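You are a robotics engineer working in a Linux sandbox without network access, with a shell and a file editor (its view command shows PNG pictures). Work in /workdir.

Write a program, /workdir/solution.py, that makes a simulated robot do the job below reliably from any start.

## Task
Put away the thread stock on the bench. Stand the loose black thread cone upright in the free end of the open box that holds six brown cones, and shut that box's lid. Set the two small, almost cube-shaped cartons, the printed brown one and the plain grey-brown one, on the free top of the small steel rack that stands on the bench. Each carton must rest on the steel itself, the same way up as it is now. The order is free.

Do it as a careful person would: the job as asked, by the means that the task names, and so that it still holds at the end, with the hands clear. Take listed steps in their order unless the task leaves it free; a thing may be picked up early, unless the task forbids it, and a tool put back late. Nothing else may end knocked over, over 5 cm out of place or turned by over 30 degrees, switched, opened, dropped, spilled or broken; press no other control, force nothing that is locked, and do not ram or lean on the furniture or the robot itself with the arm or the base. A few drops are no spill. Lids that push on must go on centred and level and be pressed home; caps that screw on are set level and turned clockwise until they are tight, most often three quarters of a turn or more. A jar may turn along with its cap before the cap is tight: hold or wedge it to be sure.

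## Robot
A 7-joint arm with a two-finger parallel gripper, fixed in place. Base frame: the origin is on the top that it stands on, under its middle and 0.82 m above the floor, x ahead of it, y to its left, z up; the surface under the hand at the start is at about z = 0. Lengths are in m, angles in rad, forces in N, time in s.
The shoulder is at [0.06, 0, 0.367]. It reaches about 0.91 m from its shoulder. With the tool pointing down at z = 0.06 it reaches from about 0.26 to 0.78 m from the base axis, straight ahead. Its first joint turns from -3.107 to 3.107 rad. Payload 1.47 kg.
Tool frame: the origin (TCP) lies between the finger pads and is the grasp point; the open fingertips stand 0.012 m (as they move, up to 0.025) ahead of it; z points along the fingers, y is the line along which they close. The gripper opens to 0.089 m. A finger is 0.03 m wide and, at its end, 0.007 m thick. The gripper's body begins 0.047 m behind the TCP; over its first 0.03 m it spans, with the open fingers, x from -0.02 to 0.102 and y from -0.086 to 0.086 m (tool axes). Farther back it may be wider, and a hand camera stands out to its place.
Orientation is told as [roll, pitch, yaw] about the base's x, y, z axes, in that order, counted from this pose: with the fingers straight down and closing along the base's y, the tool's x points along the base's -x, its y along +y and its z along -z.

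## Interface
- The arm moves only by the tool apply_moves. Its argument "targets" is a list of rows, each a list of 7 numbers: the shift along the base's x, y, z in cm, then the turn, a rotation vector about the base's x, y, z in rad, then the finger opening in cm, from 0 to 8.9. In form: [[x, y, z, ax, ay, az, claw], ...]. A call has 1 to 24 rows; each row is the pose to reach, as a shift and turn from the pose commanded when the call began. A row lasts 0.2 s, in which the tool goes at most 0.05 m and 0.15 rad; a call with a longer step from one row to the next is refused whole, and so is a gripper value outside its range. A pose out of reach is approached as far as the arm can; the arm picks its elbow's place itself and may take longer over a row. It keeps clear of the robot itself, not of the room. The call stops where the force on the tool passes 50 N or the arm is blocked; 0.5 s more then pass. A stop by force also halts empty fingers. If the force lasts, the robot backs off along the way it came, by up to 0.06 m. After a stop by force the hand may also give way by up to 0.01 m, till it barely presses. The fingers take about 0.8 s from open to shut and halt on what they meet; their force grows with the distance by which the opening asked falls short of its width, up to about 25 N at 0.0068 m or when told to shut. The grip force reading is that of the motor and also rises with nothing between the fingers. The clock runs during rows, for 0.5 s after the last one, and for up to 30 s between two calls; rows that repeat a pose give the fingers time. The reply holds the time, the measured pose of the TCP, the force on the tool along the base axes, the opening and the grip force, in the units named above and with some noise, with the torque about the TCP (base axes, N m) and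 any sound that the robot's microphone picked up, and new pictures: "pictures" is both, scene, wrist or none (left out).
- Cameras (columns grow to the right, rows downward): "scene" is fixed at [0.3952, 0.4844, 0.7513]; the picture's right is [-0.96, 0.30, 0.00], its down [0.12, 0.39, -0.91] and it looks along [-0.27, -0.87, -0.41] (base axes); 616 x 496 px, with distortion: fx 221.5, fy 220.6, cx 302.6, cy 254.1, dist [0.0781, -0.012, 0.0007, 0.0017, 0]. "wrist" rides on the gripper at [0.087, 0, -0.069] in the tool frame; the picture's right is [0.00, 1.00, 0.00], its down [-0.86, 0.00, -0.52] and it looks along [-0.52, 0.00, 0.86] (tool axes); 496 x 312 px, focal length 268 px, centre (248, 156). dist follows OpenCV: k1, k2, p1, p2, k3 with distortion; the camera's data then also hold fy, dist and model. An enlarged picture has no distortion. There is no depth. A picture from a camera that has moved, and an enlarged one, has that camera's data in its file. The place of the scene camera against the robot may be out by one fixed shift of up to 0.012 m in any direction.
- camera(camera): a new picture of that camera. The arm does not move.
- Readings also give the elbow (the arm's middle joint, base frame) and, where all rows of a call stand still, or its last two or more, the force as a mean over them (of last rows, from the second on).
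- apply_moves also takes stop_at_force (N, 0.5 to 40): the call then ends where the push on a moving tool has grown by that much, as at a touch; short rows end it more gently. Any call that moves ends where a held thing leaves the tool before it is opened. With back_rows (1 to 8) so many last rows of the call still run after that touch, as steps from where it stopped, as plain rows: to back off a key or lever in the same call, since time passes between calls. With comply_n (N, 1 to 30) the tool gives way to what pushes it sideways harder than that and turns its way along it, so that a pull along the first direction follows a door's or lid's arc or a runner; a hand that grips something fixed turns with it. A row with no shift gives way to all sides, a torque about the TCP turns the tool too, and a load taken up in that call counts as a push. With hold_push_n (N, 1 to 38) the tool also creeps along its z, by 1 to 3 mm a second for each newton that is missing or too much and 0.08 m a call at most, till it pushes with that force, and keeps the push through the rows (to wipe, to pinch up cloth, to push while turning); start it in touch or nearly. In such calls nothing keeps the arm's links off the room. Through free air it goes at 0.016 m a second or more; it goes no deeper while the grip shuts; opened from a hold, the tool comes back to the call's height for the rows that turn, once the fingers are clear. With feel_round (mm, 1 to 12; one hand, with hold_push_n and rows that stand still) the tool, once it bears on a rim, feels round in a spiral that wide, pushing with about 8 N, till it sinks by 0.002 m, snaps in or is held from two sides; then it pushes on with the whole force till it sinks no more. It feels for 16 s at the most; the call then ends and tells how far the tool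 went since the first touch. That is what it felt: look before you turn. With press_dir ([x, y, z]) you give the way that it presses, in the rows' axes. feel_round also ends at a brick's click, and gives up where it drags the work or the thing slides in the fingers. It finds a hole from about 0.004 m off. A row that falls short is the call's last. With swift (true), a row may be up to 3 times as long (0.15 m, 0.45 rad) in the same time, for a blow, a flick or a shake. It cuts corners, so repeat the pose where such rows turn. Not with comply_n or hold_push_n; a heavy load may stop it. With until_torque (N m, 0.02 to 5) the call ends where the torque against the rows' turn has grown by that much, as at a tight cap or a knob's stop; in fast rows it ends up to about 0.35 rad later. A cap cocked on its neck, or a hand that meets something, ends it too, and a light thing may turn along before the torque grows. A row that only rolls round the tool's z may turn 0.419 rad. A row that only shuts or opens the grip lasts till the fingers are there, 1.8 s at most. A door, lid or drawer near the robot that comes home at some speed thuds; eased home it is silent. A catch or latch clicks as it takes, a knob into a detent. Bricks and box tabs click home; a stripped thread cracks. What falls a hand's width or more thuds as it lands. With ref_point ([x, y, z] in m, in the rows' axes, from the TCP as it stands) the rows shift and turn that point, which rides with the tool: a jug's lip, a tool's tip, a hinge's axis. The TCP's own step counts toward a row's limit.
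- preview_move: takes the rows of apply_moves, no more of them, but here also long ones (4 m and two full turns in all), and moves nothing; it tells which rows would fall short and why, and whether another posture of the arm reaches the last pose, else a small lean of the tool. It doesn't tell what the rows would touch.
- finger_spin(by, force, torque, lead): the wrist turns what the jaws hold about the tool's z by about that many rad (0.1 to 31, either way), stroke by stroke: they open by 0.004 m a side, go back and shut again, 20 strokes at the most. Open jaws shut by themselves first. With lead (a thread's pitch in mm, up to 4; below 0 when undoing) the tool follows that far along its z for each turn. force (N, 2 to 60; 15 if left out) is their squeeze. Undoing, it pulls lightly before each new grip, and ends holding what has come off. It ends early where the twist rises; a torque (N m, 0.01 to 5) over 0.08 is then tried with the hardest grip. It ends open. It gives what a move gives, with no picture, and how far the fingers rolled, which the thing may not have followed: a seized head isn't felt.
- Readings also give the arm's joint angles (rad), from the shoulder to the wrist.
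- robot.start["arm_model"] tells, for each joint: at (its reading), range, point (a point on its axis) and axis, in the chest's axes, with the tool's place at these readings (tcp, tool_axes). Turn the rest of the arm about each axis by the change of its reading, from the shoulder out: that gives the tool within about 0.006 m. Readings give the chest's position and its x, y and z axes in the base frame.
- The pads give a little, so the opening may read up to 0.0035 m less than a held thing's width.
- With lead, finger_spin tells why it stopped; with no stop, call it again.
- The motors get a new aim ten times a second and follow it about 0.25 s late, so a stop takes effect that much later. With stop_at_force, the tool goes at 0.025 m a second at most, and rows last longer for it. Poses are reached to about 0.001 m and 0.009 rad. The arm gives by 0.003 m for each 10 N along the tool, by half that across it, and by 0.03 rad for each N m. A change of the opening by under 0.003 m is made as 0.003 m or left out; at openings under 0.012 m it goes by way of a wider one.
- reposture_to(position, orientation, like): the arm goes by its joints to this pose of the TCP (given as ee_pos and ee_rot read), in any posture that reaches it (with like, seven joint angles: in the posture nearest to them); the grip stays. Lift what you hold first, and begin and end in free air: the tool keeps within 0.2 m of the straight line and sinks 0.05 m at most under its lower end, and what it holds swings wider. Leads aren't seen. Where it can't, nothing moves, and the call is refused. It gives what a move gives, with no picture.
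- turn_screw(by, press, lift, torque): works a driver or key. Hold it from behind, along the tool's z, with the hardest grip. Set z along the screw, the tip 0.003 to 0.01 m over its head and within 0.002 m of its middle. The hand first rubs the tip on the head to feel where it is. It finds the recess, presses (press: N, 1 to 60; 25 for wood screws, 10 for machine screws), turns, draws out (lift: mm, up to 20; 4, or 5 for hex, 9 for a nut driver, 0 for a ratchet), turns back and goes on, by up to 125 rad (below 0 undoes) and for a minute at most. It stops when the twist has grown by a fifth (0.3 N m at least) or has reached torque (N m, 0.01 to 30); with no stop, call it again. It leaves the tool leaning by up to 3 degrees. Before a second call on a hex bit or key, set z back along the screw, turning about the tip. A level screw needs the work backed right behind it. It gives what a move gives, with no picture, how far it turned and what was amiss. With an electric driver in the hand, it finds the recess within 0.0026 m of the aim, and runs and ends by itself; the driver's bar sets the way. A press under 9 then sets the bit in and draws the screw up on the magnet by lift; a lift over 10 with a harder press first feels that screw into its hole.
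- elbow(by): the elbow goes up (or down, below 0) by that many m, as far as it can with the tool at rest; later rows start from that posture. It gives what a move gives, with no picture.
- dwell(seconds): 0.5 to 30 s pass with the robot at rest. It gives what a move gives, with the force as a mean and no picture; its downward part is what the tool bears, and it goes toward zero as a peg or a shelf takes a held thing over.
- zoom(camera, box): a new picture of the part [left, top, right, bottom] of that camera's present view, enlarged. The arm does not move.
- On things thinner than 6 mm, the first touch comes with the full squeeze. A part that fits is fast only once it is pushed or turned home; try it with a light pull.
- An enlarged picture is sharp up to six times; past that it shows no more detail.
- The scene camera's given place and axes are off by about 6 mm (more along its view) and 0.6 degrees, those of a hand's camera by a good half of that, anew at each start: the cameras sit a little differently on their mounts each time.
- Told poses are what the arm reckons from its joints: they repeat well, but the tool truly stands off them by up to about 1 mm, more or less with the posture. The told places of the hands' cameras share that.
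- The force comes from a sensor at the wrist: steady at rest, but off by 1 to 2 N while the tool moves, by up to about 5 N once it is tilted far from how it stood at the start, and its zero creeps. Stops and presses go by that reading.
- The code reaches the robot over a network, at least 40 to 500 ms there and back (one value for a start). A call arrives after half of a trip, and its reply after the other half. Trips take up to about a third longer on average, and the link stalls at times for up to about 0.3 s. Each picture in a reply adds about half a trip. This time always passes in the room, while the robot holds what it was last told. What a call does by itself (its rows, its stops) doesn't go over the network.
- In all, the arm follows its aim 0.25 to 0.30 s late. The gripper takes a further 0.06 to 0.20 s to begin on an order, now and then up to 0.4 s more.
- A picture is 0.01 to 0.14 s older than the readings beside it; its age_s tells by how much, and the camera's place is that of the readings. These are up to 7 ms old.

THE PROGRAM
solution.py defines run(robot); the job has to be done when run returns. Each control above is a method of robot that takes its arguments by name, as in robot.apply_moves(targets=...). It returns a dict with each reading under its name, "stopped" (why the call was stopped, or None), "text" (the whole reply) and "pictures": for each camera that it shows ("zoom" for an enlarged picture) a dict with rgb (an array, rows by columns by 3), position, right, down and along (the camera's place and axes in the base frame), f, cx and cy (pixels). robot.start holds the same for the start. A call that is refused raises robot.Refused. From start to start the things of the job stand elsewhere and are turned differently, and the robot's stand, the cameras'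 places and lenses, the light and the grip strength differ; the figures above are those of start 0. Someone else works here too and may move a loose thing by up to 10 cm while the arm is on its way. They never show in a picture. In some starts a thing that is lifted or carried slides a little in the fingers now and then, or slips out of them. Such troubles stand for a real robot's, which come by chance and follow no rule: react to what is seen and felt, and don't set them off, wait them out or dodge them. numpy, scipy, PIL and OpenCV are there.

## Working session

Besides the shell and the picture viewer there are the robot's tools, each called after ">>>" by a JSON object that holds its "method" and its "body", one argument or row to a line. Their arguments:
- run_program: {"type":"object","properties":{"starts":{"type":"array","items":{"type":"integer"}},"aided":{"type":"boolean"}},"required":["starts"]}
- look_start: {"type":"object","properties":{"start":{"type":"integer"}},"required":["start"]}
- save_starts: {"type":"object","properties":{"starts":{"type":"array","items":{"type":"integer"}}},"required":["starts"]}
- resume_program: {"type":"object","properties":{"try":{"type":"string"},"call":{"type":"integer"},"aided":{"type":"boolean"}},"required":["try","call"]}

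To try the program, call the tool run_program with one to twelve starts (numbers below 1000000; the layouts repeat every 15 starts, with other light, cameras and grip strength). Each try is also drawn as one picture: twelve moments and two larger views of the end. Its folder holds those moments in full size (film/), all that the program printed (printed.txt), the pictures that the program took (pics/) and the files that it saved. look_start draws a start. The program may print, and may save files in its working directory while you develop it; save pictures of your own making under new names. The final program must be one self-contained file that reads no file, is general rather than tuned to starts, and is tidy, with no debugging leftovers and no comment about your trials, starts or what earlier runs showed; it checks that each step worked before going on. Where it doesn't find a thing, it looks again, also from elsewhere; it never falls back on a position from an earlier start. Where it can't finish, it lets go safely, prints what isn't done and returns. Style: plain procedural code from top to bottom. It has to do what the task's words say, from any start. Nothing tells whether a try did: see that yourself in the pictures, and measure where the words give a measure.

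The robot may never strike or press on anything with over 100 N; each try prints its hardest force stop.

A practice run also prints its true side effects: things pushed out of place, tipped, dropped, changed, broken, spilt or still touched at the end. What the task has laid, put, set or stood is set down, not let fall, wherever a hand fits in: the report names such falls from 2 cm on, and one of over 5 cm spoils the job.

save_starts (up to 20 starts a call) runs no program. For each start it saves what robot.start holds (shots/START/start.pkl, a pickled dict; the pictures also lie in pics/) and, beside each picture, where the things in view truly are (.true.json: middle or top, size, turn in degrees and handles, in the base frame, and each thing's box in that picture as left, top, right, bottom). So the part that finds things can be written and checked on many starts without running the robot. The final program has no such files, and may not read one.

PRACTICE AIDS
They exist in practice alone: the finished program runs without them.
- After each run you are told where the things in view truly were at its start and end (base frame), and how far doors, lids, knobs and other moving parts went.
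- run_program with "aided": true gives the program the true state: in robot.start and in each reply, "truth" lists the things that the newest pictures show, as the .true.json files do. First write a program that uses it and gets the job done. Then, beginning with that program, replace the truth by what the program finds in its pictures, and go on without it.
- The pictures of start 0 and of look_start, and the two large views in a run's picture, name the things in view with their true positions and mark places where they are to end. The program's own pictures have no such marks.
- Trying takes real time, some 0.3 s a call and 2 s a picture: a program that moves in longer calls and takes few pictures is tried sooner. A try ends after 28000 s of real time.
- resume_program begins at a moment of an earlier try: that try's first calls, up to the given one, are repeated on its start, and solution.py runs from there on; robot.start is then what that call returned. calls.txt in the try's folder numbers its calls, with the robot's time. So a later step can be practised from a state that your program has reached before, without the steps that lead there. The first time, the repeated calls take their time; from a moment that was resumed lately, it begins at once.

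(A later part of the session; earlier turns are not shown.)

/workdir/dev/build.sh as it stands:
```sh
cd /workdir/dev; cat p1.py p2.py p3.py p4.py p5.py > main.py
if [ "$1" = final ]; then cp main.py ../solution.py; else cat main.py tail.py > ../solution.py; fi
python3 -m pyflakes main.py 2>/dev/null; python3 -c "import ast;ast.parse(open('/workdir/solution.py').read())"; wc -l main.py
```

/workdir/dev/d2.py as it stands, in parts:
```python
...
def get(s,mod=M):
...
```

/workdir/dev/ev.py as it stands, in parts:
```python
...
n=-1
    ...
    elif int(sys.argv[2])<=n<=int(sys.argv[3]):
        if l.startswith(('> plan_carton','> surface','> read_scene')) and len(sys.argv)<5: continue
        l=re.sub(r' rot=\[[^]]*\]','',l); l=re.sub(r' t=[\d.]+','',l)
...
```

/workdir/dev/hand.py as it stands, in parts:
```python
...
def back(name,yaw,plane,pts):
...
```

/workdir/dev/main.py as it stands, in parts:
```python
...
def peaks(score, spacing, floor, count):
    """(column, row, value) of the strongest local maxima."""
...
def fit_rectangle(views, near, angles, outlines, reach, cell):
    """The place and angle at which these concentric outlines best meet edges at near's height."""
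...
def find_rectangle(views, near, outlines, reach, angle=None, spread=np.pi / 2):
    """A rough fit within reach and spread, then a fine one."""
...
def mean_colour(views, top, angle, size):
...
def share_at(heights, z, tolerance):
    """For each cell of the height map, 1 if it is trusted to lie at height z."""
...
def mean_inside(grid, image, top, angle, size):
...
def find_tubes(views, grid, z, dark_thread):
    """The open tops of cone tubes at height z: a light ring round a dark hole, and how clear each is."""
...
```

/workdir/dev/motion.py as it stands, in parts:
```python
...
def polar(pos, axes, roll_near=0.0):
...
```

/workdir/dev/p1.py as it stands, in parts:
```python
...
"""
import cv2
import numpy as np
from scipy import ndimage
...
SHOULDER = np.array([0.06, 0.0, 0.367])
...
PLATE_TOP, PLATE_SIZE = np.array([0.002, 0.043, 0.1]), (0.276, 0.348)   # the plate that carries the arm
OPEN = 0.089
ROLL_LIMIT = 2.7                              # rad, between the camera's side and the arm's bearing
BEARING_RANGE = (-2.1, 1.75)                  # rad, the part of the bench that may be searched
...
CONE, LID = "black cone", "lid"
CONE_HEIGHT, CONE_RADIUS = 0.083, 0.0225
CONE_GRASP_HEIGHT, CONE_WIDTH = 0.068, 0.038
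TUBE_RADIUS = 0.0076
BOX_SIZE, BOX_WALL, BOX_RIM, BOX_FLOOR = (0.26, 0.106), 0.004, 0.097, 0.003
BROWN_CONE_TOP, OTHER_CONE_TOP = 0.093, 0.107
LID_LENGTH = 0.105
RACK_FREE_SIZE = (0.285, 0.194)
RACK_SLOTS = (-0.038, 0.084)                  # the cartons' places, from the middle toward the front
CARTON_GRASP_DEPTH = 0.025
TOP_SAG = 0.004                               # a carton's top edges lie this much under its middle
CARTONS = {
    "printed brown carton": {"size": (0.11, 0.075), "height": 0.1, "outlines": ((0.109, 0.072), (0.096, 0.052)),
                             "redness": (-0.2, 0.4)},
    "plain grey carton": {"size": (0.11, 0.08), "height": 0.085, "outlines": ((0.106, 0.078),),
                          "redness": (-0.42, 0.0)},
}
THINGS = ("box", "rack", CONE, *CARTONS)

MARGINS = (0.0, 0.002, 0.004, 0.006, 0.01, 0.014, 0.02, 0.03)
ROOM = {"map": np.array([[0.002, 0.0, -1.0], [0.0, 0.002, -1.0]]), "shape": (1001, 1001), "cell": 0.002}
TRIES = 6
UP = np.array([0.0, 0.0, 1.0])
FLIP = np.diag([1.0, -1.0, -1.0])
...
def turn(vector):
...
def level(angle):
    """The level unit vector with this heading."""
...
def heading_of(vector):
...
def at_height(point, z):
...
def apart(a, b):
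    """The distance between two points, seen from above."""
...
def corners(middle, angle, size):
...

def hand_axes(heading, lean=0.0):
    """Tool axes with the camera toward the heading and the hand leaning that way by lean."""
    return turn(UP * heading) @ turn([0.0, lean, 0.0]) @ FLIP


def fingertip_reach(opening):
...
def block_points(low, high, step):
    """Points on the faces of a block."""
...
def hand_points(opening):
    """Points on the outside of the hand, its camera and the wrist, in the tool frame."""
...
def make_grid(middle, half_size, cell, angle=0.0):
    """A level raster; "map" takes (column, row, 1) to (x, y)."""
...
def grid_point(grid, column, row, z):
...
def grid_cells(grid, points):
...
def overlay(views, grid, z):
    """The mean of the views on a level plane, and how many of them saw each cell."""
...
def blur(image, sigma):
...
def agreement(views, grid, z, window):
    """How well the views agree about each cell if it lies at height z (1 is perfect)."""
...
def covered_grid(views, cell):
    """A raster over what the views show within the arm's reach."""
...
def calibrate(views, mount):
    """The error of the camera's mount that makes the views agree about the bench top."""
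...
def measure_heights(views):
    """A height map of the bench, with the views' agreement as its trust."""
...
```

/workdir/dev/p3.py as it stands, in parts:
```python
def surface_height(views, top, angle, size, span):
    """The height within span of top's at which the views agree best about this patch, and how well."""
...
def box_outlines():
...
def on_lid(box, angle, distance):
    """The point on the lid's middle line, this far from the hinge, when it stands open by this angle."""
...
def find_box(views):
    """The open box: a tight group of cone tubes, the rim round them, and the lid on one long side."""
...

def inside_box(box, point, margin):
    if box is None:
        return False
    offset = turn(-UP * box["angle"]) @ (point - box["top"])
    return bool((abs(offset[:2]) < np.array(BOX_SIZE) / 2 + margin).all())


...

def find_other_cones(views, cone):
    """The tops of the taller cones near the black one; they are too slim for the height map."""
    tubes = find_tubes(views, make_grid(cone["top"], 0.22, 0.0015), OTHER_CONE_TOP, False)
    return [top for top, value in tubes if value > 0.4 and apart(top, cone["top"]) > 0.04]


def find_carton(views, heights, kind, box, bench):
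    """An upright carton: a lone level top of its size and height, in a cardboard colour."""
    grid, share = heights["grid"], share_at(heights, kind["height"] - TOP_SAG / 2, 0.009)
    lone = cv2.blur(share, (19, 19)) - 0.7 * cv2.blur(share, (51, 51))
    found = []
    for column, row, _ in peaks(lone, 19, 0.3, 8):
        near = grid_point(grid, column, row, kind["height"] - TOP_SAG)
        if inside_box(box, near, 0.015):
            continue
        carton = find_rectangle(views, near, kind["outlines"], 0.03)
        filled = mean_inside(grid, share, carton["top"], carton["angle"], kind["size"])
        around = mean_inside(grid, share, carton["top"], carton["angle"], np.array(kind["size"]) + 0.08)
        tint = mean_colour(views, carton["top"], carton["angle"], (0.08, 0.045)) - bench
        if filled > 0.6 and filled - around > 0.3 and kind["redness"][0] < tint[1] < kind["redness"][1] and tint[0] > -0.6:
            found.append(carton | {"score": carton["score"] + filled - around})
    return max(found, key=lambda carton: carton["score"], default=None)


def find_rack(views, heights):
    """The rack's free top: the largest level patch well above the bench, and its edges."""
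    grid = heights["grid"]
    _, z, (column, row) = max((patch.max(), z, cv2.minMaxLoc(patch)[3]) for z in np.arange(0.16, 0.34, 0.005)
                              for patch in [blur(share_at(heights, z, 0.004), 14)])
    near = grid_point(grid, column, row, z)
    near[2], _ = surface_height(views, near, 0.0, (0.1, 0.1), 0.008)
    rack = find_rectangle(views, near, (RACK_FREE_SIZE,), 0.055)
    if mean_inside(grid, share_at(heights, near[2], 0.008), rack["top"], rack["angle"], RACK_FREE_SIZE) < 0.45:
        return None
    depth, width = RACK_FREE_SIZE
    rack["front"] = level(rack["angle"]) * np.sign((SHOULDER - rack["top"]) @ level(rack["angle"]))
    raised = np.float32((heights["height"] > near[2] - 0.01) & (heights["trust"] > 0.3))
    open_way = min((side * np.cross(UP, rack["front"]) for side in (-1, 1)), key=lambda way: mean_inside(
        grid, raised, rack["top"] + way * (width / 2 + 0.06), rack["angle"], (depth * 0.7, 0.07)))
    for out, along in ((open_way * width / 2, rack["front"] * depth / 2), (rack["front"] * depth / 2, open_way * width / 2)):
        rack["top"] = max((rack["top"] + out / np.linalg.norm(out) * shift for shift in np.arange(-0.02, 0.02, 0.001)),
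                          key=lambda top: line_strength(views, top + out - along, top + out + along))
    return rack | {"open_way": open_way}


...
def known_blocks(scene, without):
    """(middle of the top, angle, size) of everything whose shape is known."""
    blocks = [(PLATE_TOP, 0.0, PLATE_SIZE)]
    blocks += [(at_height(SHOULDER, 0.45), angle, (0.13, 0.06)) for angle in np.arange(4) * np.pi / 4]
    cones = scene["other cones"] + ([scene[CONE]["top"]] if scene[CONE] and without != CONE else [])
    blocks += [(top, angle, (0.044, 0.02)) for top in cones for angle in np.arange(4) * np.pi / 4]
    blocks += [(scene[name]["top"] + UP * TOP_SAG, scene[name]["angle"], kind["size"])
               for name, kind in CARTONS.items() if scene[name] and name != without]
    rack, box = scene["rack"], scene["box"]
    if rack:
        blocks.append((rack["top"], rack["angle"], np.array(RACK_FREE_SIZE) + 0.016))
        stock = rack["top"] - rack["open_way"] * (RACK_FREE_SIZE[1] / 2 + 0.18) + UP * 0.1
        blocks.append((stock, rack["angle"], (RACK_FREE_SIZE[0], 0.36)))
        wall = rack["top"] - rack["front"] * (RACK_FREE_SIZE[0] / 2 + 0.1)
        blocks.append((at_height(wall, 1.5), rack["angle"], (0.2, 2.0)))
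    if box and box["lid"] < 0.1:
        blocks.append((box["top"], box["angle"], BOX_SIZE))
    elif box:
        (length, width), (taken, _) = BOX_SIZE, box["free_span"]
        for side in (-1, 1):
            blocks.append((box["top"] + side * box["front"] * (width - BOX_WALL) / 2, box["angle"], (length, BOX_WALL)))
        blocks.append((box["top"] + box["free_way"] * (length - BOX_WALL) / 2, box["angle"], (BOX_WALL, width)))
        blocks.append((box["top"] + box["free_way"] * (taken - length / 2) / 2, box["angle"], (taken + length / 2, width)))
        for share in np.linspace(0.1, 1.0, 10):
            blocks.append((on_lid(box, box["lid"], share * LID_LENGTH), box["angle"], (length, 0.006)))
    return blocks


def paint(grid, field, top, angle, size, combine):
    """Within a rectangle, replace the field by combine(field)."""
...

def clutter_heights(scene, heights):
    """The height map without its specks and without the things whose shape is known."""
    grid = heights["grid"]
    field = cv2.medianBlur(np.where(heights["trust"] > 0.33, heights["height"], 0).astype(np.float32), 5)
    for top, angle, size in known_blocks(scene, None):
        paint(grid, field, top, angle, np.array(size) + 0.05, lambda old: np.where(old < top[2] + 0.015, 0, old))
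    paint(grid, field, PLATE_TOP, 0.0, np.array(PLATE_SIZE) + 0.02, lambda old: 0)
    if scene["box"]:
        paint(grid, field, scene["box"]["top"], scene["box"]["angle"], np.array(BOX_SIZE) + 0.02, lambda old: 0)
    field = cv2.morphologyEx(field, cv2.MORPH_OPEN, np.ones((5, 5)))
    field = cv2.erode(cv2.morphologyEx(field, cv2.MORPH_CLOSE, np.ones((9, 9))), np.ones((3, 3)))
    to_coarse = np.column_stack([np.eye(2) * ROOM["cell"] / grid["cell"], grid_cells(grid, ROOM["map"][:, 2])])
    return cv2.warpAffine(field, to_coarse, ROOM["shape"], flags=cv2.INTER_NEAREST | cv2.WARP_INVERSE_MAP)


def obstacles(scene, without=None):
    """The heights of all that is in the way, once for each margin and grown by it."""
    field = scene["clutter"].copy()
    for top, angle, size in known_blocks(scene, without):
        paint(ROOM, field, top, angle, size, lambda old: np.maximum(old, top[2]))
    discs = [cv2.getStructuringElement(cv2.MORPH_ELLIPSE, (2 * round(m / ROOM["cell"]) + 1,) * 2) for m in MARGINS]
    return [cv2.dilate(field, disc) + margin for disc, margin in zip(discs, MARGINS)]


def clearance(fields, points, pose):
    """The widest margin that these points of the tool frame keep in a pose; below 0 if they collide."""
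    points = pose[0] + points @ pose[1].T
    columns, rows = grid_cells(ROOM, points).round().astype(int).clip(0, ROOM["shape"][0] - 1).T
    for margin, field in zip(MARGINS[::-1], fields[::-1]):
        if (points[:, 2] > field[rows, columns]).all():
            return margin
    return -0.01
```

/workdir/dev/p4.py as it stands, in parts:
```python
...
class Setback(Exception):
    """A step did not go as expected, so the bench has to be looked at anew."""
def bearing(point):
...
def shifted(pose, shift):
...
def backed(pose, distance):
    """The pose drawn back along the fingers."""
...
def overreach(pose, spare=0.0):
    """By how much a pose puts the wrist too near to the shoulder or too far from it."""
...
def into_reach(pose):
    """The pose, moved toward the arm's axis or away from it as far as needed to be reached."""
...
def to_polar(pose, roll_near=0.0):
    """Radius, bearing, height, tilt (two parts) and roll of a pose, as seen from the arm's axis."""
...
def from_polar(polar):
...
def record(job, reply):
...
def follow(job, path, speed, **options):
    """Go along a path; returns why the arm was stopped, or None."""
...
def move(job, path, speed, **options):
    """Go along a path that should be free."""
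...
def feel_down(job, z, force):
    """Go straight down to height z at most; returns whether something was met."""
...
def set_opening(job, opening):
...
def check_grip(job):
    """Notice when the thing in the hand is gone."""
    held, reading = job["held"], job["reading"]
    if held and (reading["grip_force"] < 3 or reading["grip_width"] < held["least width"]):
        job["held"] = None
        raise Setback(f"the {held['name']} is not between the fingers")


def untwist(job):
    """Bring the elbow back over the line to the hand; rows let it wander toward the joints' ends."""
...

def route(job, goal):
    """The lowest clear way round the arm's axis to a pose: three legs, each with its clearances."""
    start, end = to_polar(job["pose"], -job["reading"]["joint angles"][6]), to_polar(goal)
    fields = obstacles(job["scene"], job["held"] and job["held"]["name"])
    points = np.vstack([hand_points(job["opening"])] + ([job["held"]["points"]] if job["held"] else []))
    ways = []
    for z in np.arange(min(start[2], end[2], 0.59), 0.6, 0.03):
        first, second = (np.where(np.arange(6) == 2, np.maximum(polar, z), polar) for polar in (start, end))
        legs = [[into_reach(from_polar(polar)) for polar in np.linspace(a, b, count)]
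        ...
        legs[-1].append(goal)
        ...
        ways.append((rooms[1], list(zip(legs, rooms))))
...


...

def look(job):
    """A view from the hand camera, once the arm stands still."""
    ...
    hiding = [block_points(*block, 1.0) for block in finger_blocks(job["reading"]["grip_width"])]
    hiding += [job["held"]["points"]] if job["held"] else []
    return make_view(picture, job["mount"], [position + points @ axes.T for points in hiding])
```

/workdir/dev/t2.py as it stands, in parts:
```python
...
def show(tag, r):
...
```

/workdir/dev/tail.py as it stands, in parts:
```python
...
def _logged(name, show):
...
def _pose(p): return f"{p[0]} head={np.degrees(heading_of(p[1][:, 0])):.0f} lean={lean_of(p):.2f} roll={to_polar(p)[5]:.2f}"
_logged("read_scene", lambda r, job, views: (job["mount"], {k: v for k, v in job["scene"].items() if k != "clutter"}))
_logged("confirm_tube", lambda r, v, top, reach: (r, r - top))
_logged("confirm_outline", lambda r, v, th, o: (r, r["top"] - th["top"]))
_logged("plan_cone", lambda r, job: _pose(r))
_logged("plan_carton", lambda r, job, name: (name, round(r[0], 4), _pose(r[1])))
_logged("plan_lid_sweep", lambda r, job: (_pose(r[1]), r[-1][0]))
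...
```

View /workdir/v/z.png

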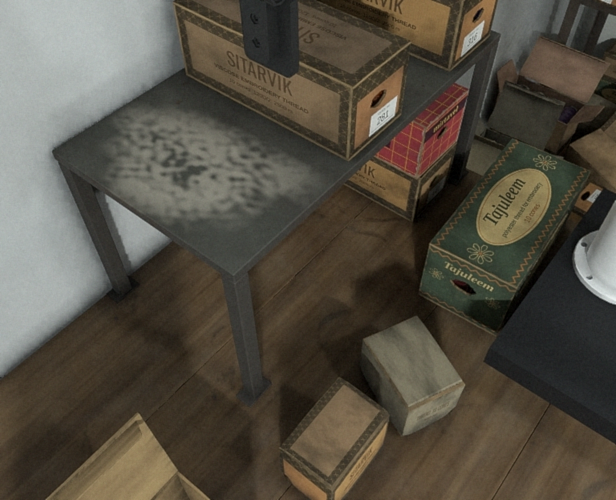

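```bash
cd /workdir/dev && cp -r /workdir/dev /workdir/dev_backup1 2>/dev/null; python3 - <<'E'
import re
def sub(f,a,b):
    s=open(f).read(); assert s.count(a)==1,(f,a,s.count(a)); open(f,'w').write(s.replace(a,b))
# ---- p1
sub('p1.py','''OPEN = 0.089
''','''CAMERA, CAMERA_TILT = np.array([0.087, 0.0, -0.069]), 0.54              # on the hand, tool frame
OPEN = 0.089
SWING_RADIUS = 0.42                           # wide swings stay this near to the arm's axis
''')
sub('p1.py','CONE_GRASP_HEIGHT, CONE_WIDTH = 0.068, 0.038','CONE_GRASP_HEIGHT, CONE_WIDTH, CONE_OPENING = 0.068, 0.038, 0.053')
sub('p1.py','RACK_FREE_SIZE = (0.285, 0.194)\n','RACK_FREE_SIZE, RACK_SHEET, RACK_LEG = (0.285, 0.194), 0.025, 0.024\n')
sub('p1.py','TOP_SAG = 0.004 ','SLIDE = 0.04                                  # a held thing may hang this much lower than it was taken\nTOP_SAG = 0.004 ')
sub('p1.py','TRIES = 6\n','TRIES, SURVEYS = 8, 4\n')
sub('p1.py','THINGS = ("box", "rack", CONE, *CARTONS)','THINGS = ("rack", "box", CONE, *CARTONS)')
sub('p1.py','''def hand_axes(''','''def within(thing, size, point):
    """Whether a point lies over a rectangle of this size about the thing's top."""
    return bool((abs(turn(-UP * thing["angle"]) @ (point - thing["top"]))[:2] < np.array(size) / 2).all())


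def hand_axes(''')

# ---- p3
s=open('p3.py').read()
a=s.index('def inside_box('); b=s.index('def find_other_cones(')
s=s[:a]+'''def in_free_end(box, point):
    return within(box, BOX_SIZE, point) and (point - box["top"]) @ box["free_way"] > box["free_span"][0] + 0.01


def bench_colour(views, heights):
    colour, _ = overlay(views, heights["grid"], 0.0)
    return np.median(colour[share_at(heights, 0.0, 0.003) > 0], 0)


def find_cone(views, scene):
    """The loose black cone: a tube at its height, not among the brown ones, over a body darker than the bench."""
    box, found = scene["box"], []
    for top, value in find_tubes(views, covered_grid(views, 0.0015), CONE_HEIGHT, True):
        if box and within(box, np.array(BOX_SIZE) + 0.03, top):
            if not in_free_end(box, top):
                continue
            top = top + UP * BOX_FLOOR
        darkness = scene["bench"][0] - mean_colour(views, at_height(top, 0.02), 0.0, (0.02, 0.02))[0]
        agreed = agreement(views, make_grid(top, 0.008, 0.002), top[2], (5, 5)).mean()
        if darkness > 0.3 and value * agreed > 0.2:
            found.append({"top": top, "score": value * agreed})
    return max(found, key=lambda cone: cone["score"], default=None)


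'''+s[b:]
a=s.index('def find_carton('); b=s.index('def find_rack(')
s=s[:a]+'''def find_carton(views, heights, scene, name):
    """An upright carton on the bench or on a known thing: a lone level top of its size, height and colour."""
    grid, kind, found = heights["grid"], CARTONS[name], []
    bench = np.zeros_like(heights["height"])
    supports = raise_blocks(grid, bench, known_blocks(scene, name))
    for base in (bench, np.where(supports > 0, supports, np.inf)):
        share = share_at(heights, base + kind["height"] - TOP_SAG / 2, 0.009)
        lone = cv2.blur(share, (19, 19)) - 0.7 * cv2.blur(share, (51, 51))
        for column, row, _ in peaks(lone * np.isfinite(base), 19, 0.3, 8):
            near = grid_point(grid, column, row, base[row, column] + kind["height"] - TOP_SAG)
            if near[2] < supports[row, column] + 0.02 and supports[row, column] < 0.15:
                continue
            carton = find_rectangle(views, near, kind["outlines"], 0.03)
            filled = mean_inside(grid, share, carton["top"], carton["angle"], kind["size"])
            around = mean_inside(grid, share, carton["top"], carton["angle"], np.array(kind["size"]) + 0.08)
            light, redness, _ = mean_colour(views, carton["top"], carton["angle"], (0.08, 0.045)) - scene["bench"]
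            if filled > 0.6 and filled - around > 0.3 and kind["redness"][0] < redness < kind["redness"][1] and light > -0.6:
                found.append(carton | {"score": carton["score"] + filled - around})
    return max(found, key=lambda carton: carton["score"], default=None)


'''+s[b:]
sub_=lambda s,a,b:(s.replace(a,b) if s.count(a)==1 else 1/0)
s=sub_(s,'''        stock = rack["top"] - rack["open_way"] * (RACK_FREE_SIZE[1] / 2 + 0.18) + UP * 0.1
''','''        corner = rack["top"] + rack["front"] * (RACK_FREE_SIZE[0] - RACK_LEG) / 2 + rack["open_way"] * (RACK_FREE_SIZE[1] - RACK_LEG) / 2
        blocks.append((corner - UP * RACK_SHEET, rack["angle"], (RACK_LEG + 0.012,) * 2))
        stock = rack["top"] - rack["open_way"] * (RACK_FREE_SIZE[1] / 2 + 0.18) + UP * 0.1
''')
s=sub_(s,'''def clutter_heights(''','''def raise_blocks(grid, field, blocks):
    """A copy of a field of heights with these blocks standing in it."""
    field = field.copy()
    for top, angle, size in blocks:
        paint(grid, field, top, angle, size, lambda old: np.maximum(old, top[2]))
    return field


def clutter_heights(''')
a=s.index('def obstacles(')
s=s[:a]+'''def obstacles(scene, without=None):
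    """For each margin, widest first: the heights of all that is in the way, and the gap under the rack's top."""
    rack, blocks = scene["rack"], known_blocks(scene, without)
    ceiling = rack["top"][2] - RACK_SHEET if rack else 0.0
    lower = [block for block in blocks if not (rack and block[0][2] > ceiling + 0.01 and within(rack, RACK_FREE_SIZE, block[0]))]
    tops, floors = (raise_blocks(ROOM, scene["clutter"], some) for some in (blocks, lower))
    discs = [cv2.getStructuringElement(cv2.MORPH_ELLIPSE, (2 * round(m / ROOM["cell"]) + 1,) * 2) for m in MARGINS]
    return [(margin, cv2.dilate(tops, disc) + margin, cv2.dilate(floors, disc) + margin, ceiling - margin)
            for disc, margin in zip(discs, MARGINS)]


def clearance(fields, points, pose):
    """The widest margin that these points of the tool frame keep in a pose; below 0 if they collide."""
    points = pose[0] + points @ pose[1].T
    columns, rows = grid_cells(ROOM, points).round().astype(int).clip(0, ROOM["shape"][0] - 1).T
    z = points[:, 2]
    for margin, tops, floors, ceiling in fields:
        if ((z > tops[rows, columns]) | ((z > floors[rows, columns]) & (z < ceiling))).all():
            return margin
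    return -0.01
'''
open('p3.py','w').write(s)
sub('p1.py','MARGINS = (0.0, 0.002, 0.004, 0.006, 0.01, 0.014, 0.02, 0.03)','MARGINS = (0.03, 0.02, 0.014, 0.01, 0.006, 0.004, 0.002, 0.0)')

# ---- p4
s=open('p4.py').read()
a=s.index('def route('); b=s.index('def look(')
s=s[:a]+'''def legs_at(start, end, z):
    """The way between two polar poses that crosses over at height z: rise, draw in, swing, reach out, sink."""
    first, last = (np.where(np.arange(6) == 2, np.maximum(polar, z), polar) for polar in (start, end))
    swings = int(np.ceil(abs(end[1] - start[1]) / 0.6))
    stations = [first, last]
    if swings > 1:
        inner = [np.append(min(polar[0], SWING_RADIUS), polar[1:]) for polar in stations]
        stations = [first, *np.linspace(*inner, swings + 1), last]
    stations = [start, *stations, end]
    return [[into_reach(from_polar(polar)) for polar in np.linspace(a, b, 16)] for a, b in zip(stations, stations[1:])]


def route(job, goal):
    """The legs of the lowest way to a pose that keeps as clear as a higher one would, each with its clearance."""
    start, end = to_polar(job["pose"], -job["reading"]["joint angles"][6]), to_polar(goal)
    fields = obstacles(job["scene"], job["held"] and job["held"]["name"])
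    points = np.vstack([hand_points(job["opening"])] + ([job["held"]["points"]] if job["held"] else []))
    ways = []
    for z in np.arange(min(start[2], end[2], 0.59), 0.6, 0.03):
        legs = legs_at(start, end, z)
        ways.append((max(clearance(fields, points, shifted(pose, UP * 0.6)) - clearance(fields, points, pose)
                         for leg in legs[1:-1] for pose in leg), legs))
        if ways[-1][0] <= 0:
            break
    legs = min(ways, key=lambda way: way[0])[1]
    legs[-1].append(goal)
    return [(leg, min(clearance(fields, points, pose) for pose in leg)) for leg in legs]


def travel(job, goal):
    """Go to a pose round the arm's axis; feel the way where there is little room."""
    legs = route(job, goal)
    if any(room < 0 for _, room in legs[1:-1]):
        raise Setback("there is no clear way")
    for number, (leg, room) in enumerate(legs):
        position, axes = leg[-1]
        if np.linalg.norm(position - job["pose"][0]) < 0.005 and np.linalg.norm(axes - job["pose"][1]) < 0.03:
            continue
        if room < 0.01:
            move(job, leg, 0.025, stop_at_force=8)
        else:
            move(job, leg, 0.13 if job["held"] else 0.2)
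        if 0 < number < len(legs) - 1:
            untwist(job)


'''+s[b:]
s=sub_(s,'''        job["held"] = None
        raise Setback(f"the {held['name']} is not between the fingers")''','''        job["held"], job["last seen"][held["name"]] = None, job["pose"][0]
        raise Setback(f"the {held['name']} is not between the fingers")''')
s=sub_(s,'''    hiding += [job["held"]["points"]] if job["held"] else []''','''    hiding += [job["held"]["points"]] if job["held"] else []''')
open('p4.py','w').write(s)
E
cat > p5.py <<'E'


# ---------------------------------------------------------------- surveying

def look_from(job, poses):
    """Views from those of these poses that the hand can take up in free air."""
    fields, views = obstacles(job["scene"]), []
    set_opening(job, 0.0)
    for pose in map(into_reach, poses):
        if clearance(fields, hand_points(0.0), pose) >= 0.02:
            travel(job, pose)
            views.append(look(job))
    if len(views) < 3:
        raise Setback("there is no room to look from")
    return views


def sweep(job, low, high):
    """Views down on the bench along two arcs between these bearings, from other places each time."""
    low, high = np.clip([low, high], *BEARING_RANGE)
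    angles = np.linspace(low, high, int(np.ceil((high - low) / 0.3)) + 1 + job["surveys"] // 2)
    places = [(SWING_RADIUS, angle, -np.pi / 2) for angle in angles] + [(0.28, angle, np.pi / 2) for angle in angles[::-1]]
    z = 0.55 - 0.02 * job["surveys"]
    return look_from(job, [(at_height(SHOULDER, z) + radius * level(angle), hand_axes(angle + roll, -0.4))
                           for radius, angle, roll in places])


def look_round(job, point, variant=0):
    """Views of one place from six sides; each variant has viewpoints of its own."""
    inner = np.clip(apart(point, SHOULDER) - 0.15, 0.3, 0.56)
    z = 0.52 + max(point[2] - 0.1, 0.0) / 2 + 0.02 * (variant % 2)
    poses = []
    for outward, side in ((0.0, -1), (0.0, 0), (0.0, 1), (0.1, 1), (0.1, 0), (0.1, -1)):
        angle = np.clip(bearing(point), *BEARING_RANGE) + side * (0.12 - 0.02 * (variant % 3)) / (inner + outward)
        camera = at_height(SHOULDER, z) + (inner + outward) * level(angle)
        axes = hand_axes(angle, -CAMERA_TILT - np.arctan2((point - camera) @ level(angle), z - point[2]))
        poses.append((camera - axes @ CAMERA, axes))
    return look_from(job, poses)


def find_things(job, views, heights, names):
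    """Note where the views show these things; None for those that they do not show."""
    scene = job["scene"]
    scene.update(dict.fromkeys(names))
    for name in names:
        if name == "rack":
            scene[name] = find_rack(views, heights)
        elif name == "box":
            scene[name] = find_box(views)
        elif name == CONE:
            scene[name] = find_cone(views, scene)
        else:
            scene[name] = find_carton(views, heights, scene, name)
        if scene[name]:
            job["last seen"][name] = scene[name]["top"]
            if name == CONE:
                scene["other cones"] = find_other_cones(views, scene[CONE], scene["other cones"])


def survey(job):
    """Look over the bench about the hand, on later calls all of it, and map it with the things not yet found."""
    scene, here = job["scene"], bearing(job["pose"][0])
    missing = [name for name in THINGS if scene[name] is None]
    job["surveys"] += 1
    views = sweep(job, *((here - 1.25, here + 1.25) if job["surveys"] == 1 else BEARING_RANGE))
    job["mount"] = calibrate(views, job["mount"])
    find_things(job, views, measure_heights(views), [name for name in missing if name in ("rack", "box")])
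    if scene["box"] and ("box" in missing or CONE in missing):
        views += look_round(job, scene["box"]["top"], job["surveys"] - 1)
    heights = measure_heights(views)
    scene["bench"] = bench_colour(views, heights)
    find_things(job, views, heights, [name for name in missing if name != "rack"])
    scene["clutter"] = clutter_heights(scene, heights)


def look_again(job, names, variant):
    """Find these things anew about the places where they were last."""
    names = [name for name in names if name in job["last seen"]]
    views = [view for name in names for view in look_round(job, job["last seen"][name], variant)]
    if views:
        find_things(job, views, measure_heights(views), names)


def locate(job, names):
    """Make sure that the places of these things are known."""
    for _ in range(2):
        if job["surveys"] < SURVEYS and not all(job["scene"][name] for name in names):
            survey(job)
    for name in names:
        if job["scene"][name] is None:
            raise Setback(f"the {name} was not found")


def confirm_outline(view, thing, outlines):
    """The thing's top as a close view shows it, if it still stands where it was found."""
    here = find_rectangle([view], thing["top"], outlines, 0.008, thing["angle"], 0.1)
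    anywhere = fit_rectangle([view], thing["top"], np.radians(np.arange(0, 180, 3)), outlines, 0.1, 0.0015)
    if here["score"] < max(0.25, anywhere["score"] - 0.05):
        raise Setback("it does not stand where it should")
    return here


def confirm_tube(view, top, reach):
    """The top of the cone's tube as a close view shows it, if it stands within reach of this place."""
    tubes = [point for point, _ in find_tubes([view], make_grid(top, reach + 0.025, 0.0005), top[2], True)
             if apart(point, top) < reach]
    if not tubes:
        raise Setback(f"the {CONE} does not stand where it should")
    return tubes[0]


# ---------------------------------------------------------------- choosing hand poses

def rating(job, fields, points, poses):
    """How well these poses suit: their clearance, less what they ask of the arm; under -0.04 if they collide."""
    roll = max(abs(to_polar(pose)[5]) for pose in poses)
    strain = max(2 * overreach(pose) + 0.2 * overreach(pose, 0.025) for pose in poses)
    failed = sum(np.linalg.norm(poses[0][0] - point) < 0.01 and np.linalg.norm(poses[0][1] - axes) < 0.3
                 for point, axes in job["failed poses"])
    if roll > ROLL_LIMIT or strain > 0.1:
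        return -1.0
    room = min(clearance(fields, points, pose) for pose in poses)
    return (min(room, 0.016) if room >= 0 else -0.06) + 0.1 * room - strain - 0.001 * roll - 0.02 * failed


def with_ways(pose):
    """A grasp, with the way to it along the fingers and the way straight up from it."""
    return [backed(pose, d) for d in np.linspace(0, 0.15, 7)] + [shifted(pose, UP * d) for d in (0.04, 0.08, 0.13)]


def best_of(job, fields, points, options):
    """(rating, pose) of the best of these (pose, handicap)."""
    return max(((rating(job, fields, points, with_ways(pose)) - handicap, pose) for pose, handicap in options),
               key=lambda option: option[0])


def load_points(pose, top, angle, size, height):
    """Points on an upright block of this height under the top, in the tool frame of a pose."""
    points = block_points((-size[0] / 2, -size[1] / 2, -height), (size[0] / 2, size[1] / 2, 0.0), 0.012)
    return (top + points @ turn(UP * angle).T - pose[0]) @ pose[1]


def lean_of(pose):
    return np.arcsin(-pose[1][2, 0])


def cone_grip_point(top):
    return top - UP * (CONE_HEIGHT - CONE_GRASP_HEIGHT)


def plan_cone_grasp(job, fields, lean):
    point = cone_grip_point(job["scene"][CONE]["top"])
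    return best_of(job, fields, hand_points(CONE_OPENING),
                   [((point, hand_axes(heading, lean)), 0.0) for heading in np.radians(np.arange(0, 360, 15))])


def plan_cone_place(job, fields, lean):
    box = job["scene"]["box"]
    middle = at_height(box["top"], BOX_FLOOR + CONE_GRASP_HEIGHT) + box["free_way"] * np.mean(box["free_span"])
    return best_of(job, fields, hand_points(CONE_OPENING),
                   [((middle + box["front"] * shift, hand_axes(heading_of(box["front"]) + angle, lean)),
                     0.1 * abs(shift) + 0.0005 * abs(angle))
                    for shift in (0.0, 0.007, 0.014) for angle in np.radians(np.arange(-180, 180, 15))])


def plan_cone(job):
    """(rating, grasp) that suits both the cone's place and the box; the hand keeps its lean between them."""
    fields = obstacles(job["scene"], CONE)
    plans = []
    for lean in np.arange(-0.5, 0.51, 0.1):
        (taking, grasp), (putting, _) = plan_cone_grasp(job, fields, lean), plan_cone_place(job, fields, lean)
        plans.append((min(taking, putting) + 0.2 * (taking + putting) - 0.004 * abs(lean), grasp))
    return max(plans, key=lambda plan: plan[0])


def carton_opening(name):
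    return min(OPEN, CARTONS[name]["size"][1] + 0.013)


def way_in(grasp, sidestep):
    """The stations on the way to a grasp; a sidestep leads in under the rack's edge."""
    outside = shifted(grasp, sidestep)
    return [backed(outside, 0.15), backed(outside, 0.075)] + [backed(grasp, 0.07)] * bool(sidestep.any()) + [grasp]


def way_out(grasp, sidestep):
    return [shifted(grasp, UP * 0.02), shifted(grasp, UP * 0.02 + sidestep), shifted(grasp, UP * 0.12 + sidestep)]


def between(stations):
    """The stations of a way that keeps its orientation, with poses in between."""
    return [(point, a[1]) for a, b in zip(stations, stations[1:])
            for point in np.linspace(a[0], b[0], 2 + int(np.linalg.norm(b[0] - a[0]) / 0.025))]


def plan_carton(job, name):
    """(rating, grasp, sidestep) across the carton's narrow way."""
    kind, carton, rack = CARTONS[name], job["scene"][name], job["scene"]["rack"]
    fields, hand = obstacles(job["scene"], name), hand_points(carton_opening(name))
    point = carton["top"] + UP * (TOP_SAG - CARTON_GRASP_DEPTH)
    plans = []
    for sidestep in (rack["front"] * distance for distance in (0.0, 0.04, 0.08)):
        for heading in (carton["angle"], carton["angle"] + np.pi):
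            for lean in np.arange(-0.5, 0.51, 0.1):
                for shift in (0.0, -0.01, 0.01, -0.02, 0.02):
                    grasp = point + level(heading) * shift, hand_axes(heading, lean)
                    load = load_points(grasp, carton["top"], carton["angle"], np.array(kind["size"]) - 0.02, 0.05)
                    score = min(rating(job, fields, hand, between(way_in(grasp, sidestep)[::-1])),
                                rating(job, fields, np.vstack([hand, load]), between([grasp] + way_out(grasp, sidestep))))
                    plans.append((score - 0.012 * abs(lean) - 0.4 * abs(shift) - 0.1 * np.linalg.norm(sidestep), grasp, sidestep))
        if max(plan[0] for plan in plans) > 0.005:
            break
    return max(plans, key=lambda plan: plan[0])


def plan_carton_place(job, name):
    """(pose, carton's top) for the held carton on the rack: at the back if that is free, else in front."""
    kind, rack, grasp = CARTONS[name], job["scene"]["rack"], job["held"]["grasp"]
    carton = job["scene"][name]
    points = np.vstack([hand_points(carton_opening(name)), load_points(grasp, carton["top"], carton["angle"], kind["size"], 0.05)])
    offset = (grasp[0] - carton["top"]) @ grasp[1]
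    tops = [rack["top"] + rack["front"] * slot + rack["open_way"] * 0.008 + UP * (kind["height"] - TOP_SAG) for slot in RACK_SLOTS]
    turns = [hand_axes(heading_of(side * rack["open_way"]), lean_of(grasp)) for side in (1, -1)]
    _, place = best_of(job, obstacles(job["scene"], name), points,
                       [((top + axes @ offset, axes), 0.025 * number) for number, top in enumerate(tops) for axes in turns])
    return place, place[0] - place[1] @ offset


def plan_lid_sweep(job):
    """The path on which the shut fingertips swing the lid over, from behind it to the box's rim."""
    box = job["scene"]["box"]
    fields = obstacles(job["scene"] | {"box": None})
    angles = np.linspace(min(box["lid"] + 0.45, 2.35), 0.2, 16)
    tips = [on_lid(box, angle + 0.1, 0.085) - box["front"] * 0.012 * np.sin(angle) for angle in angles]
    tips = [tips[0] - box["front"] * 0.02] + tips[1:-1] + [on_lid(box, 0.0, 0.085) + UP * 0.028]
    paths = []
    for shift in (0.0, -0.04, 0.04, -0.08, 0.08):
        for lean in np.arange(-0.4, 0.41, 0.1):
            for side in (1, -1):
                axes = turn(level(bearing(box["top"]) + np.pi / 2) * lean) @ hand_axes(heading_of(side * box["front"]))
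                path = [backed((tip + box["free_way"] * shift, axes), fingertip_reach(0.0)) for tip in tips]
                path = [shifted(path[0], UP * 0.08)] + path
                score = rating(job, fields, hand_points(0.0), path[:2] + path[5::4] + [shifted(path[-1], -UP * 0.03)])
                paths.append((score - 0.05 * abs(shift) - 0.02 * abs(lean) + 0.002 * side, path))
    return max(paths, key=lambda path: path[0])[1]


# ---------------------------------------------------------------- the job

def reach_to(job, station, grasp):
    """Go on toward a grasp, stopping at the first touch, and remember the way back."""
    job["way back"].insert(0, job["pose"])
    try:
        move(job, [station], 0.025, stop_at_force=4)
    except Setback:
        job["failed poses"].append(grasp)
        raise


def take_up(job, name, width, opening, shape, sidestep):
    """Close on a thing of this width and shape (top, angle, size, height), check that it is held and lift it."""
    set_opening(job, opening)
    grasp = job["pose"]
    job["held"] = {"name": name, "least width": width - 0.012, "grasp": grasp, "home": shifted(grasp, sidestep),
                   "points": load_points(grasp, *shape[:3], shape[3] + SLIDE)}
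    check_grip(job)
    move(job, way_out(grasp, sidestep), 0.08)
    job["way back"] = []


def let_go(job):
    """Open the fingers just enough and rise from the thing."""
    name = job["held"]["name"]
    job["held"], job["last seen"][name] = None, job["pose"][0]
    set_opening(job, CONE_OPENING if name == CONE else carton_opening(name))
    move(job, [shifted(job["pose"], UP * 0.07)], 0.05)


def set_down(job, place):
    """Lower what is held by touch until it stands at this pose, and let go."""
    touched = feel_down(job, place[0][2] - 0.012, 3)
    rest = job["pose"][0][2] - place[0][2]
    if not touched or rest > SLIDE + 0.005:
        job["failed poses"].append(place)
        raise Setback(f"the {job['held']['name']} did not come to rest at the expected height")
    let_go(job)


def confirm_box(job, view):
    """Check the box's place in a close view; returns by how much it had to be corrected."""
    box = job["scene"]["box"]
    shift = confirm_outline(view, box, box_outlines())["top"] - box["top"]
    box["top"] = box["top"] + shift
    return shift


def stow_cone(job):
    """Stand the black cone in the free end of the box."""
    locate(job, ("box", CONE))
    cone, box = job["scene"][CONE], job["scene"]["box"]
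    score, grasp = plan_cone(job)
    if score < -0.04 and in_free_end(box, cone["top"]):
        return
    set_opening(job, CONE_OPENING)
    travel(job, backed(grasp, 0.15))
    for distance in (0.07, 0.0):
        cone["top"] = confirm_tube(look(job), cone["top"], 0.012)
        grasp = cone_grip_point(cone["top"]), grasp[1]
        reach_to(job, backed(grasp, distance), grasp)
    take_up(job, CONE, CONE_WIDTH, 0.02, (cone["top"], heading_of(grasp[1][:, 0]), (0.04, 0.04), CONE_HEIGHT), np.zeros(3))

    _, place = plan_cone_place(job, obstacles(job["scene"], CONE), lean_of(grasp))
    travel(job, shifted(place, UP * 0.15))
    place = shifted(place, confirm_box(job, look(job)))
    move(job, [shifted(place, UP * 0.135)], 0.08)
    set_down(job, place)
    move(job, [shifted(place, UP * 0.11), backed(shifted(place, UP * 0.05), 0.1)], 0.08)
    view = look(job)
    confirm_box(job, view)
    cone["top"] = confirm_tube(view, at_height(place[0], BOX_FLOOR + CONE_HEIGHT), 0.02)


def shut_lid(job):
    """Swing the lid over and press it home."""
    box = job["scene"]["box"]
    path = plan_lid_sweep(job)
    set_opening(job, 0.0)
    travel(job, path[0])
    move(job, path[1:2], 0.025, stop_at_force=4)
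    move(job, path[2:], 0.05)
    tip_drop = -fingertip_reach(0.0) * path[-1][1][2, 2]
    for force in (15, 25, 38):
        touched = feel_down(job, BOX_RIM + tip_drop - 0.02, force)
        if job["pose"][0][2] - tip_drop < BOX_RIM + 0.004:
            break
    move(job, [shifted(job["pose"], UP * 0.05), backed(shifted(job["pose"], UP * 0.05), 0.08)], 0.08)
    views = [look(job)]
    move(job, [shifted(job["pose"], box["free_way"] * 0.06)], 0.1)
    views.append(look(job))
    z, _ = surface_height(views, on_lid(box, 0.0, 0.09), box["angle"], (0.22, 0.02), 0.015)
    if not touched or z > BOX_RIM + 0.006:
        raise Setback("the lid is not down")
    box["lid"] = 0.0


def rests_on_rack(scene, name):
    carton, rack = scene[name], scene["rack"]
    return (abs(carton["top"][2] - CARTONS[name]["height"] - rack["top"][2]) < 0.01
            and all(within(rack, RACK_FREE_SIZE, corner) for corner in corners(carton["top"], carton["angle"], CARTONS[name]["size"])))


def shelve_carton(job, name):
    """Set a carton on the rack's free top."""
    locate(job, ("rack", name))
    kind, carton = CARTONS[name], job["scene"][name]
    score, grasp, sidestep = plan_carton(job, name)
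    if score < -0.04 and rests_on_rack(job["scene"], name):
        return
    set_opening(job, carton_opening(name))
    travel(job, way_in(grasp, sidestep)[0])
    for station in range(1, len(way_in(grasp, sidestep))):
        seen = confirm_outline(look(job), carton, kind["outlines"])
        twist = turn(UP * (seen["angle"] - carton["angle"]))
        grasp = seen["top"] + twist @ (grasp[0] - carton["top"]), twist @ grasp[1]
        carton.update(seen)
        reach_to(job, way_in(grasp, sidestep)[station], grasp)
    width = kind["size"][1]
    take_up(job, name, width, width - 0.005, (carton["top"], carton["angle"], kind["size"], kind["height"]), sidestep)

    place, top = plan_carton_place(job, name)
    travel(job, shifted(place, UP * (SLIDE + 0.03)))
    set_down(job, place)
    move(job, [backed(shifted(place, UP * 0.04), 0.08)], 0.08)
    carton.update(top=top, angle=heading_of(place[1][:, 0]))
    carton.update(confirm_outline(look(job), carton, kind["outlines"]))


def clear_hand(job):
    """After a setback: draw back, and return what is held to where it stood."""
    way, job["way back"] = job["way back"], []
    follow(job, way or [into_reach(shifted(job["pose"], UP * 0.1))], 0.025, stop_at_force=15)
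    if job["held"]:
        home = job["held"]["home"]
        travel(job, shifted(home, UP * 0.12))
        feel_down(job, home[0][2] - 0.012, 3)
        let_go(job)


def recover(job, name, attempt):
    """Get ready to try a step anew."""
    clear_hand(job)
    box = job["scene"]["box"]
    look_again(job, {CONE: ("box", CONE), LID: ("box",)}.get(name, (name,)), attempt)
    if name == LID and job["scene"]["box"] is None:
        job["scene"]["box"] = box


def persist(job, name, step, *arguments):
    """Carry out a step, anew after each setback; returns whether it got done."""
    troubles = Setback, job["robot"].Refused
    for attempt in range(TRIES):
        try:
            if attempt:
                recover(job, name, attempt)
            step(job, *arguments)
            return True
        except troubles as trouble:
            print(f"{name}: {trouble}")
    with suppress(*troubles):
        clear_hand(job)
    with suppress(*troubles):
        if job["held"]:
            feel_down(job, 0.03, 3)
            let_go(job)
    return False


def easier_first(job):
    """The cartons' names; taking the one with more room first makes room for the other."""
    scene = job["scene"]
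    return sorted(CARTONS, key=lambda name: -plan_carton(job, name)[0] if scene[name] and scene["rack"] else 2.0)


def run(robot):
    scene = dict.fromkeys(THINGS) | {"other cones": [], "bench": None, "clutter": np.zeros(ROOM["shape"], np.float32)}
    job = {"robot": robot, "scene": scene, "opening": OPEN, "mount": np.zeros(6), "held": None,
           "surveys": 0, "last seen": {}, "way back": [], "failed poses": []}
    record(job, robot.start)

    done = {CONE: persist(job, CONE, stow_cone)}
    done[LID] = done[CONE] and persist(job, LID, shut_lid)
    for name in easier_first(job):
        done[name] = persist(job, name, shelve_carton, name)

    with suppress(Setback, robot.Refused):
        follow(job, [into_reach(shifted(job["pose"], UP * 0.05))], 0.1)
    left = [name for name in done if not done[name]]
    print("Not done: " + ", ".join(left) if left else "The job is done.")
E
python3 - <<'E'
def sub(f,a,b):
    s=open(f).read(); assert s.count(a)==1,(f,a,s.count(a)); open(f,'w').write(s.replace(a,b))
import os; os.chdir('/workdir/dev')
sub('p1.py','import cv2\n','from contextlib import suppress\n\nimport cv2\n')
sub('p3.py','''def find_other_cones(views, cone):
    """The tops of the taller cones near the black one; they are too slim for the height map."""
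    tubes = find_tubes(views, make_grid(cone["top"], 0.22, 0.0015), OTHER_CONE_TOP, False)
    return [top for top, value in tubes if value > 0.4 and apart(top, cone["top"]) > 0.04]''','''def find_other_cones(views, scene):
    """The tops of the taller cones near the black one that are not yet known; they are too slim for the height map."""
    known = [scene[CONE]["top"]] + scene["other cones"]
    return [top for top, value in find_tubes(views, make_grid(known[0], 0.22, 0.0015), OTHER_CONE_TOP, False)
            if value > 0.4 and min(apart(top, other) for other in known) > 0.03
            and not (scene["box"] and within(scene["box"], BOX_SIZE, top))]''')
sub('p5.py','scene["other cones"] = find_other_cones(views, scene[CONE], scene["other cones"])','scene["other cones"] += find_other_cones(views, scene)')
sub('p5.py','z = 0.55 - 0.02 * job["surveys"]','z = 0.565 - 0.015 * job["surveys"]')
sub('p5.py','+ 1 + job["surveys"] // 2)','+ 1 + job["surveys"] // 3)')
sub('tail.py','''_logged("read_scene", lambda r, job, views: (job["mount"], {k: v for k, v in job["scene"].items() if k != "clutter"}))''','''_logged("find_things", lambda r, job, views, h, names: (len(views), job["mount"], {k: job["scene"][k] for k in list(names) + ["other cones"]}))
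_logged("route", lambda r, job, goal: (round(max(p[0][2] for l, _ in r for p in l), 3), [m for _, m in r]))''')
sub('tail.py','lambda r, job: _pose(r))\n_logged("plan_carton"','lambda r, job: (round(r[0], 4), _pose(r[1])))\n_logged("plan_carton"')
sub('tail.py','(name, round(r[0], 4), _pose(r[1])))','(name, round(r[0], 4), _pose(r[1]), r[2]))')
sub('ev.py',"'> read_scene'","'> find_things','> route'")
E
sh build.sh; cat d5.py
```

```text
1215 main.py
import sys; sys.path.insert(0,'dev')
from d2 import *
np.set_printoptions(precision=3,suppress=True,linewidth=200)
out=[]
def err(f,p): return None if f is None else ((f['top'][:2]-p[:2])*1000).round(1)
for s in (0,2,3,7,11,12,14):
    views,m,hm=get(s); T=truth(s); t=time.time()
    sc={}; b=sc['box']=M.find_box(views); bench=M.bench_colour(views,hm); c=sc[M.CONE]=M.find_cone(views,b,bench)
    sc['other cones']=[p for p in M.find_other_cones(views) if not M.inside_box(b,p,0.015)]
    r=sc['rack']=M.find_rack(views,hm)
    lid=T['lid']; hp=M.hinge_of(b)
    print('==',s,'hinge',((hp-lid['pivot'])*1000).round(1),round(np.degrees(b['angle']),1),b['front'],b['free_way'],np.round(b['free_span'],3),round(np.degrees(b['lid']),1),'cone',err(c,T['thread cone']['centre']),round(c['score'],2),'rack',err(r,T['bench rack shelf']['top']),r['top'][2].round(4),round(np.degrees(r['angle']),1),r['open_way'])
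    print('   ',[p.round(3).tolist() for p in sc['other cones']])
    for name,tn in zip(M.CARTONS,('Sitarvik thread box','grey thread box')):
        k=sc[name]=M.find_carton(views,hm,M.CARTONS[name],b,bench); print('   ',name,err(k,T[tn]['centre']),k and round(k['score'],2),k and M.mean_colour(views,k['top'],k['angle'],(0.08,0.045))-bench)
    sc['clutter']=M.clutter_heights(sc,hm); F=M.obstacles(sc); print('    t',round(time.time()-t,1))
    im=cv2.applyColorMap(np.clip(F[0]/0.41*255,0,255).astype(np.uint8),cv2.COLORMAP_TURBO)[::-1]
    im=im[50:750,250:900] if s in(3,7) else im[250:950,250:900]
    out.append(cv2.resize(im,None,fx=.75,fy=.75))
out.append(out[0]*0)
cv2.imwrite('v/a.png',np.vstack([np.hstack(out[:4]),np.hstack(out[4:])]))
```

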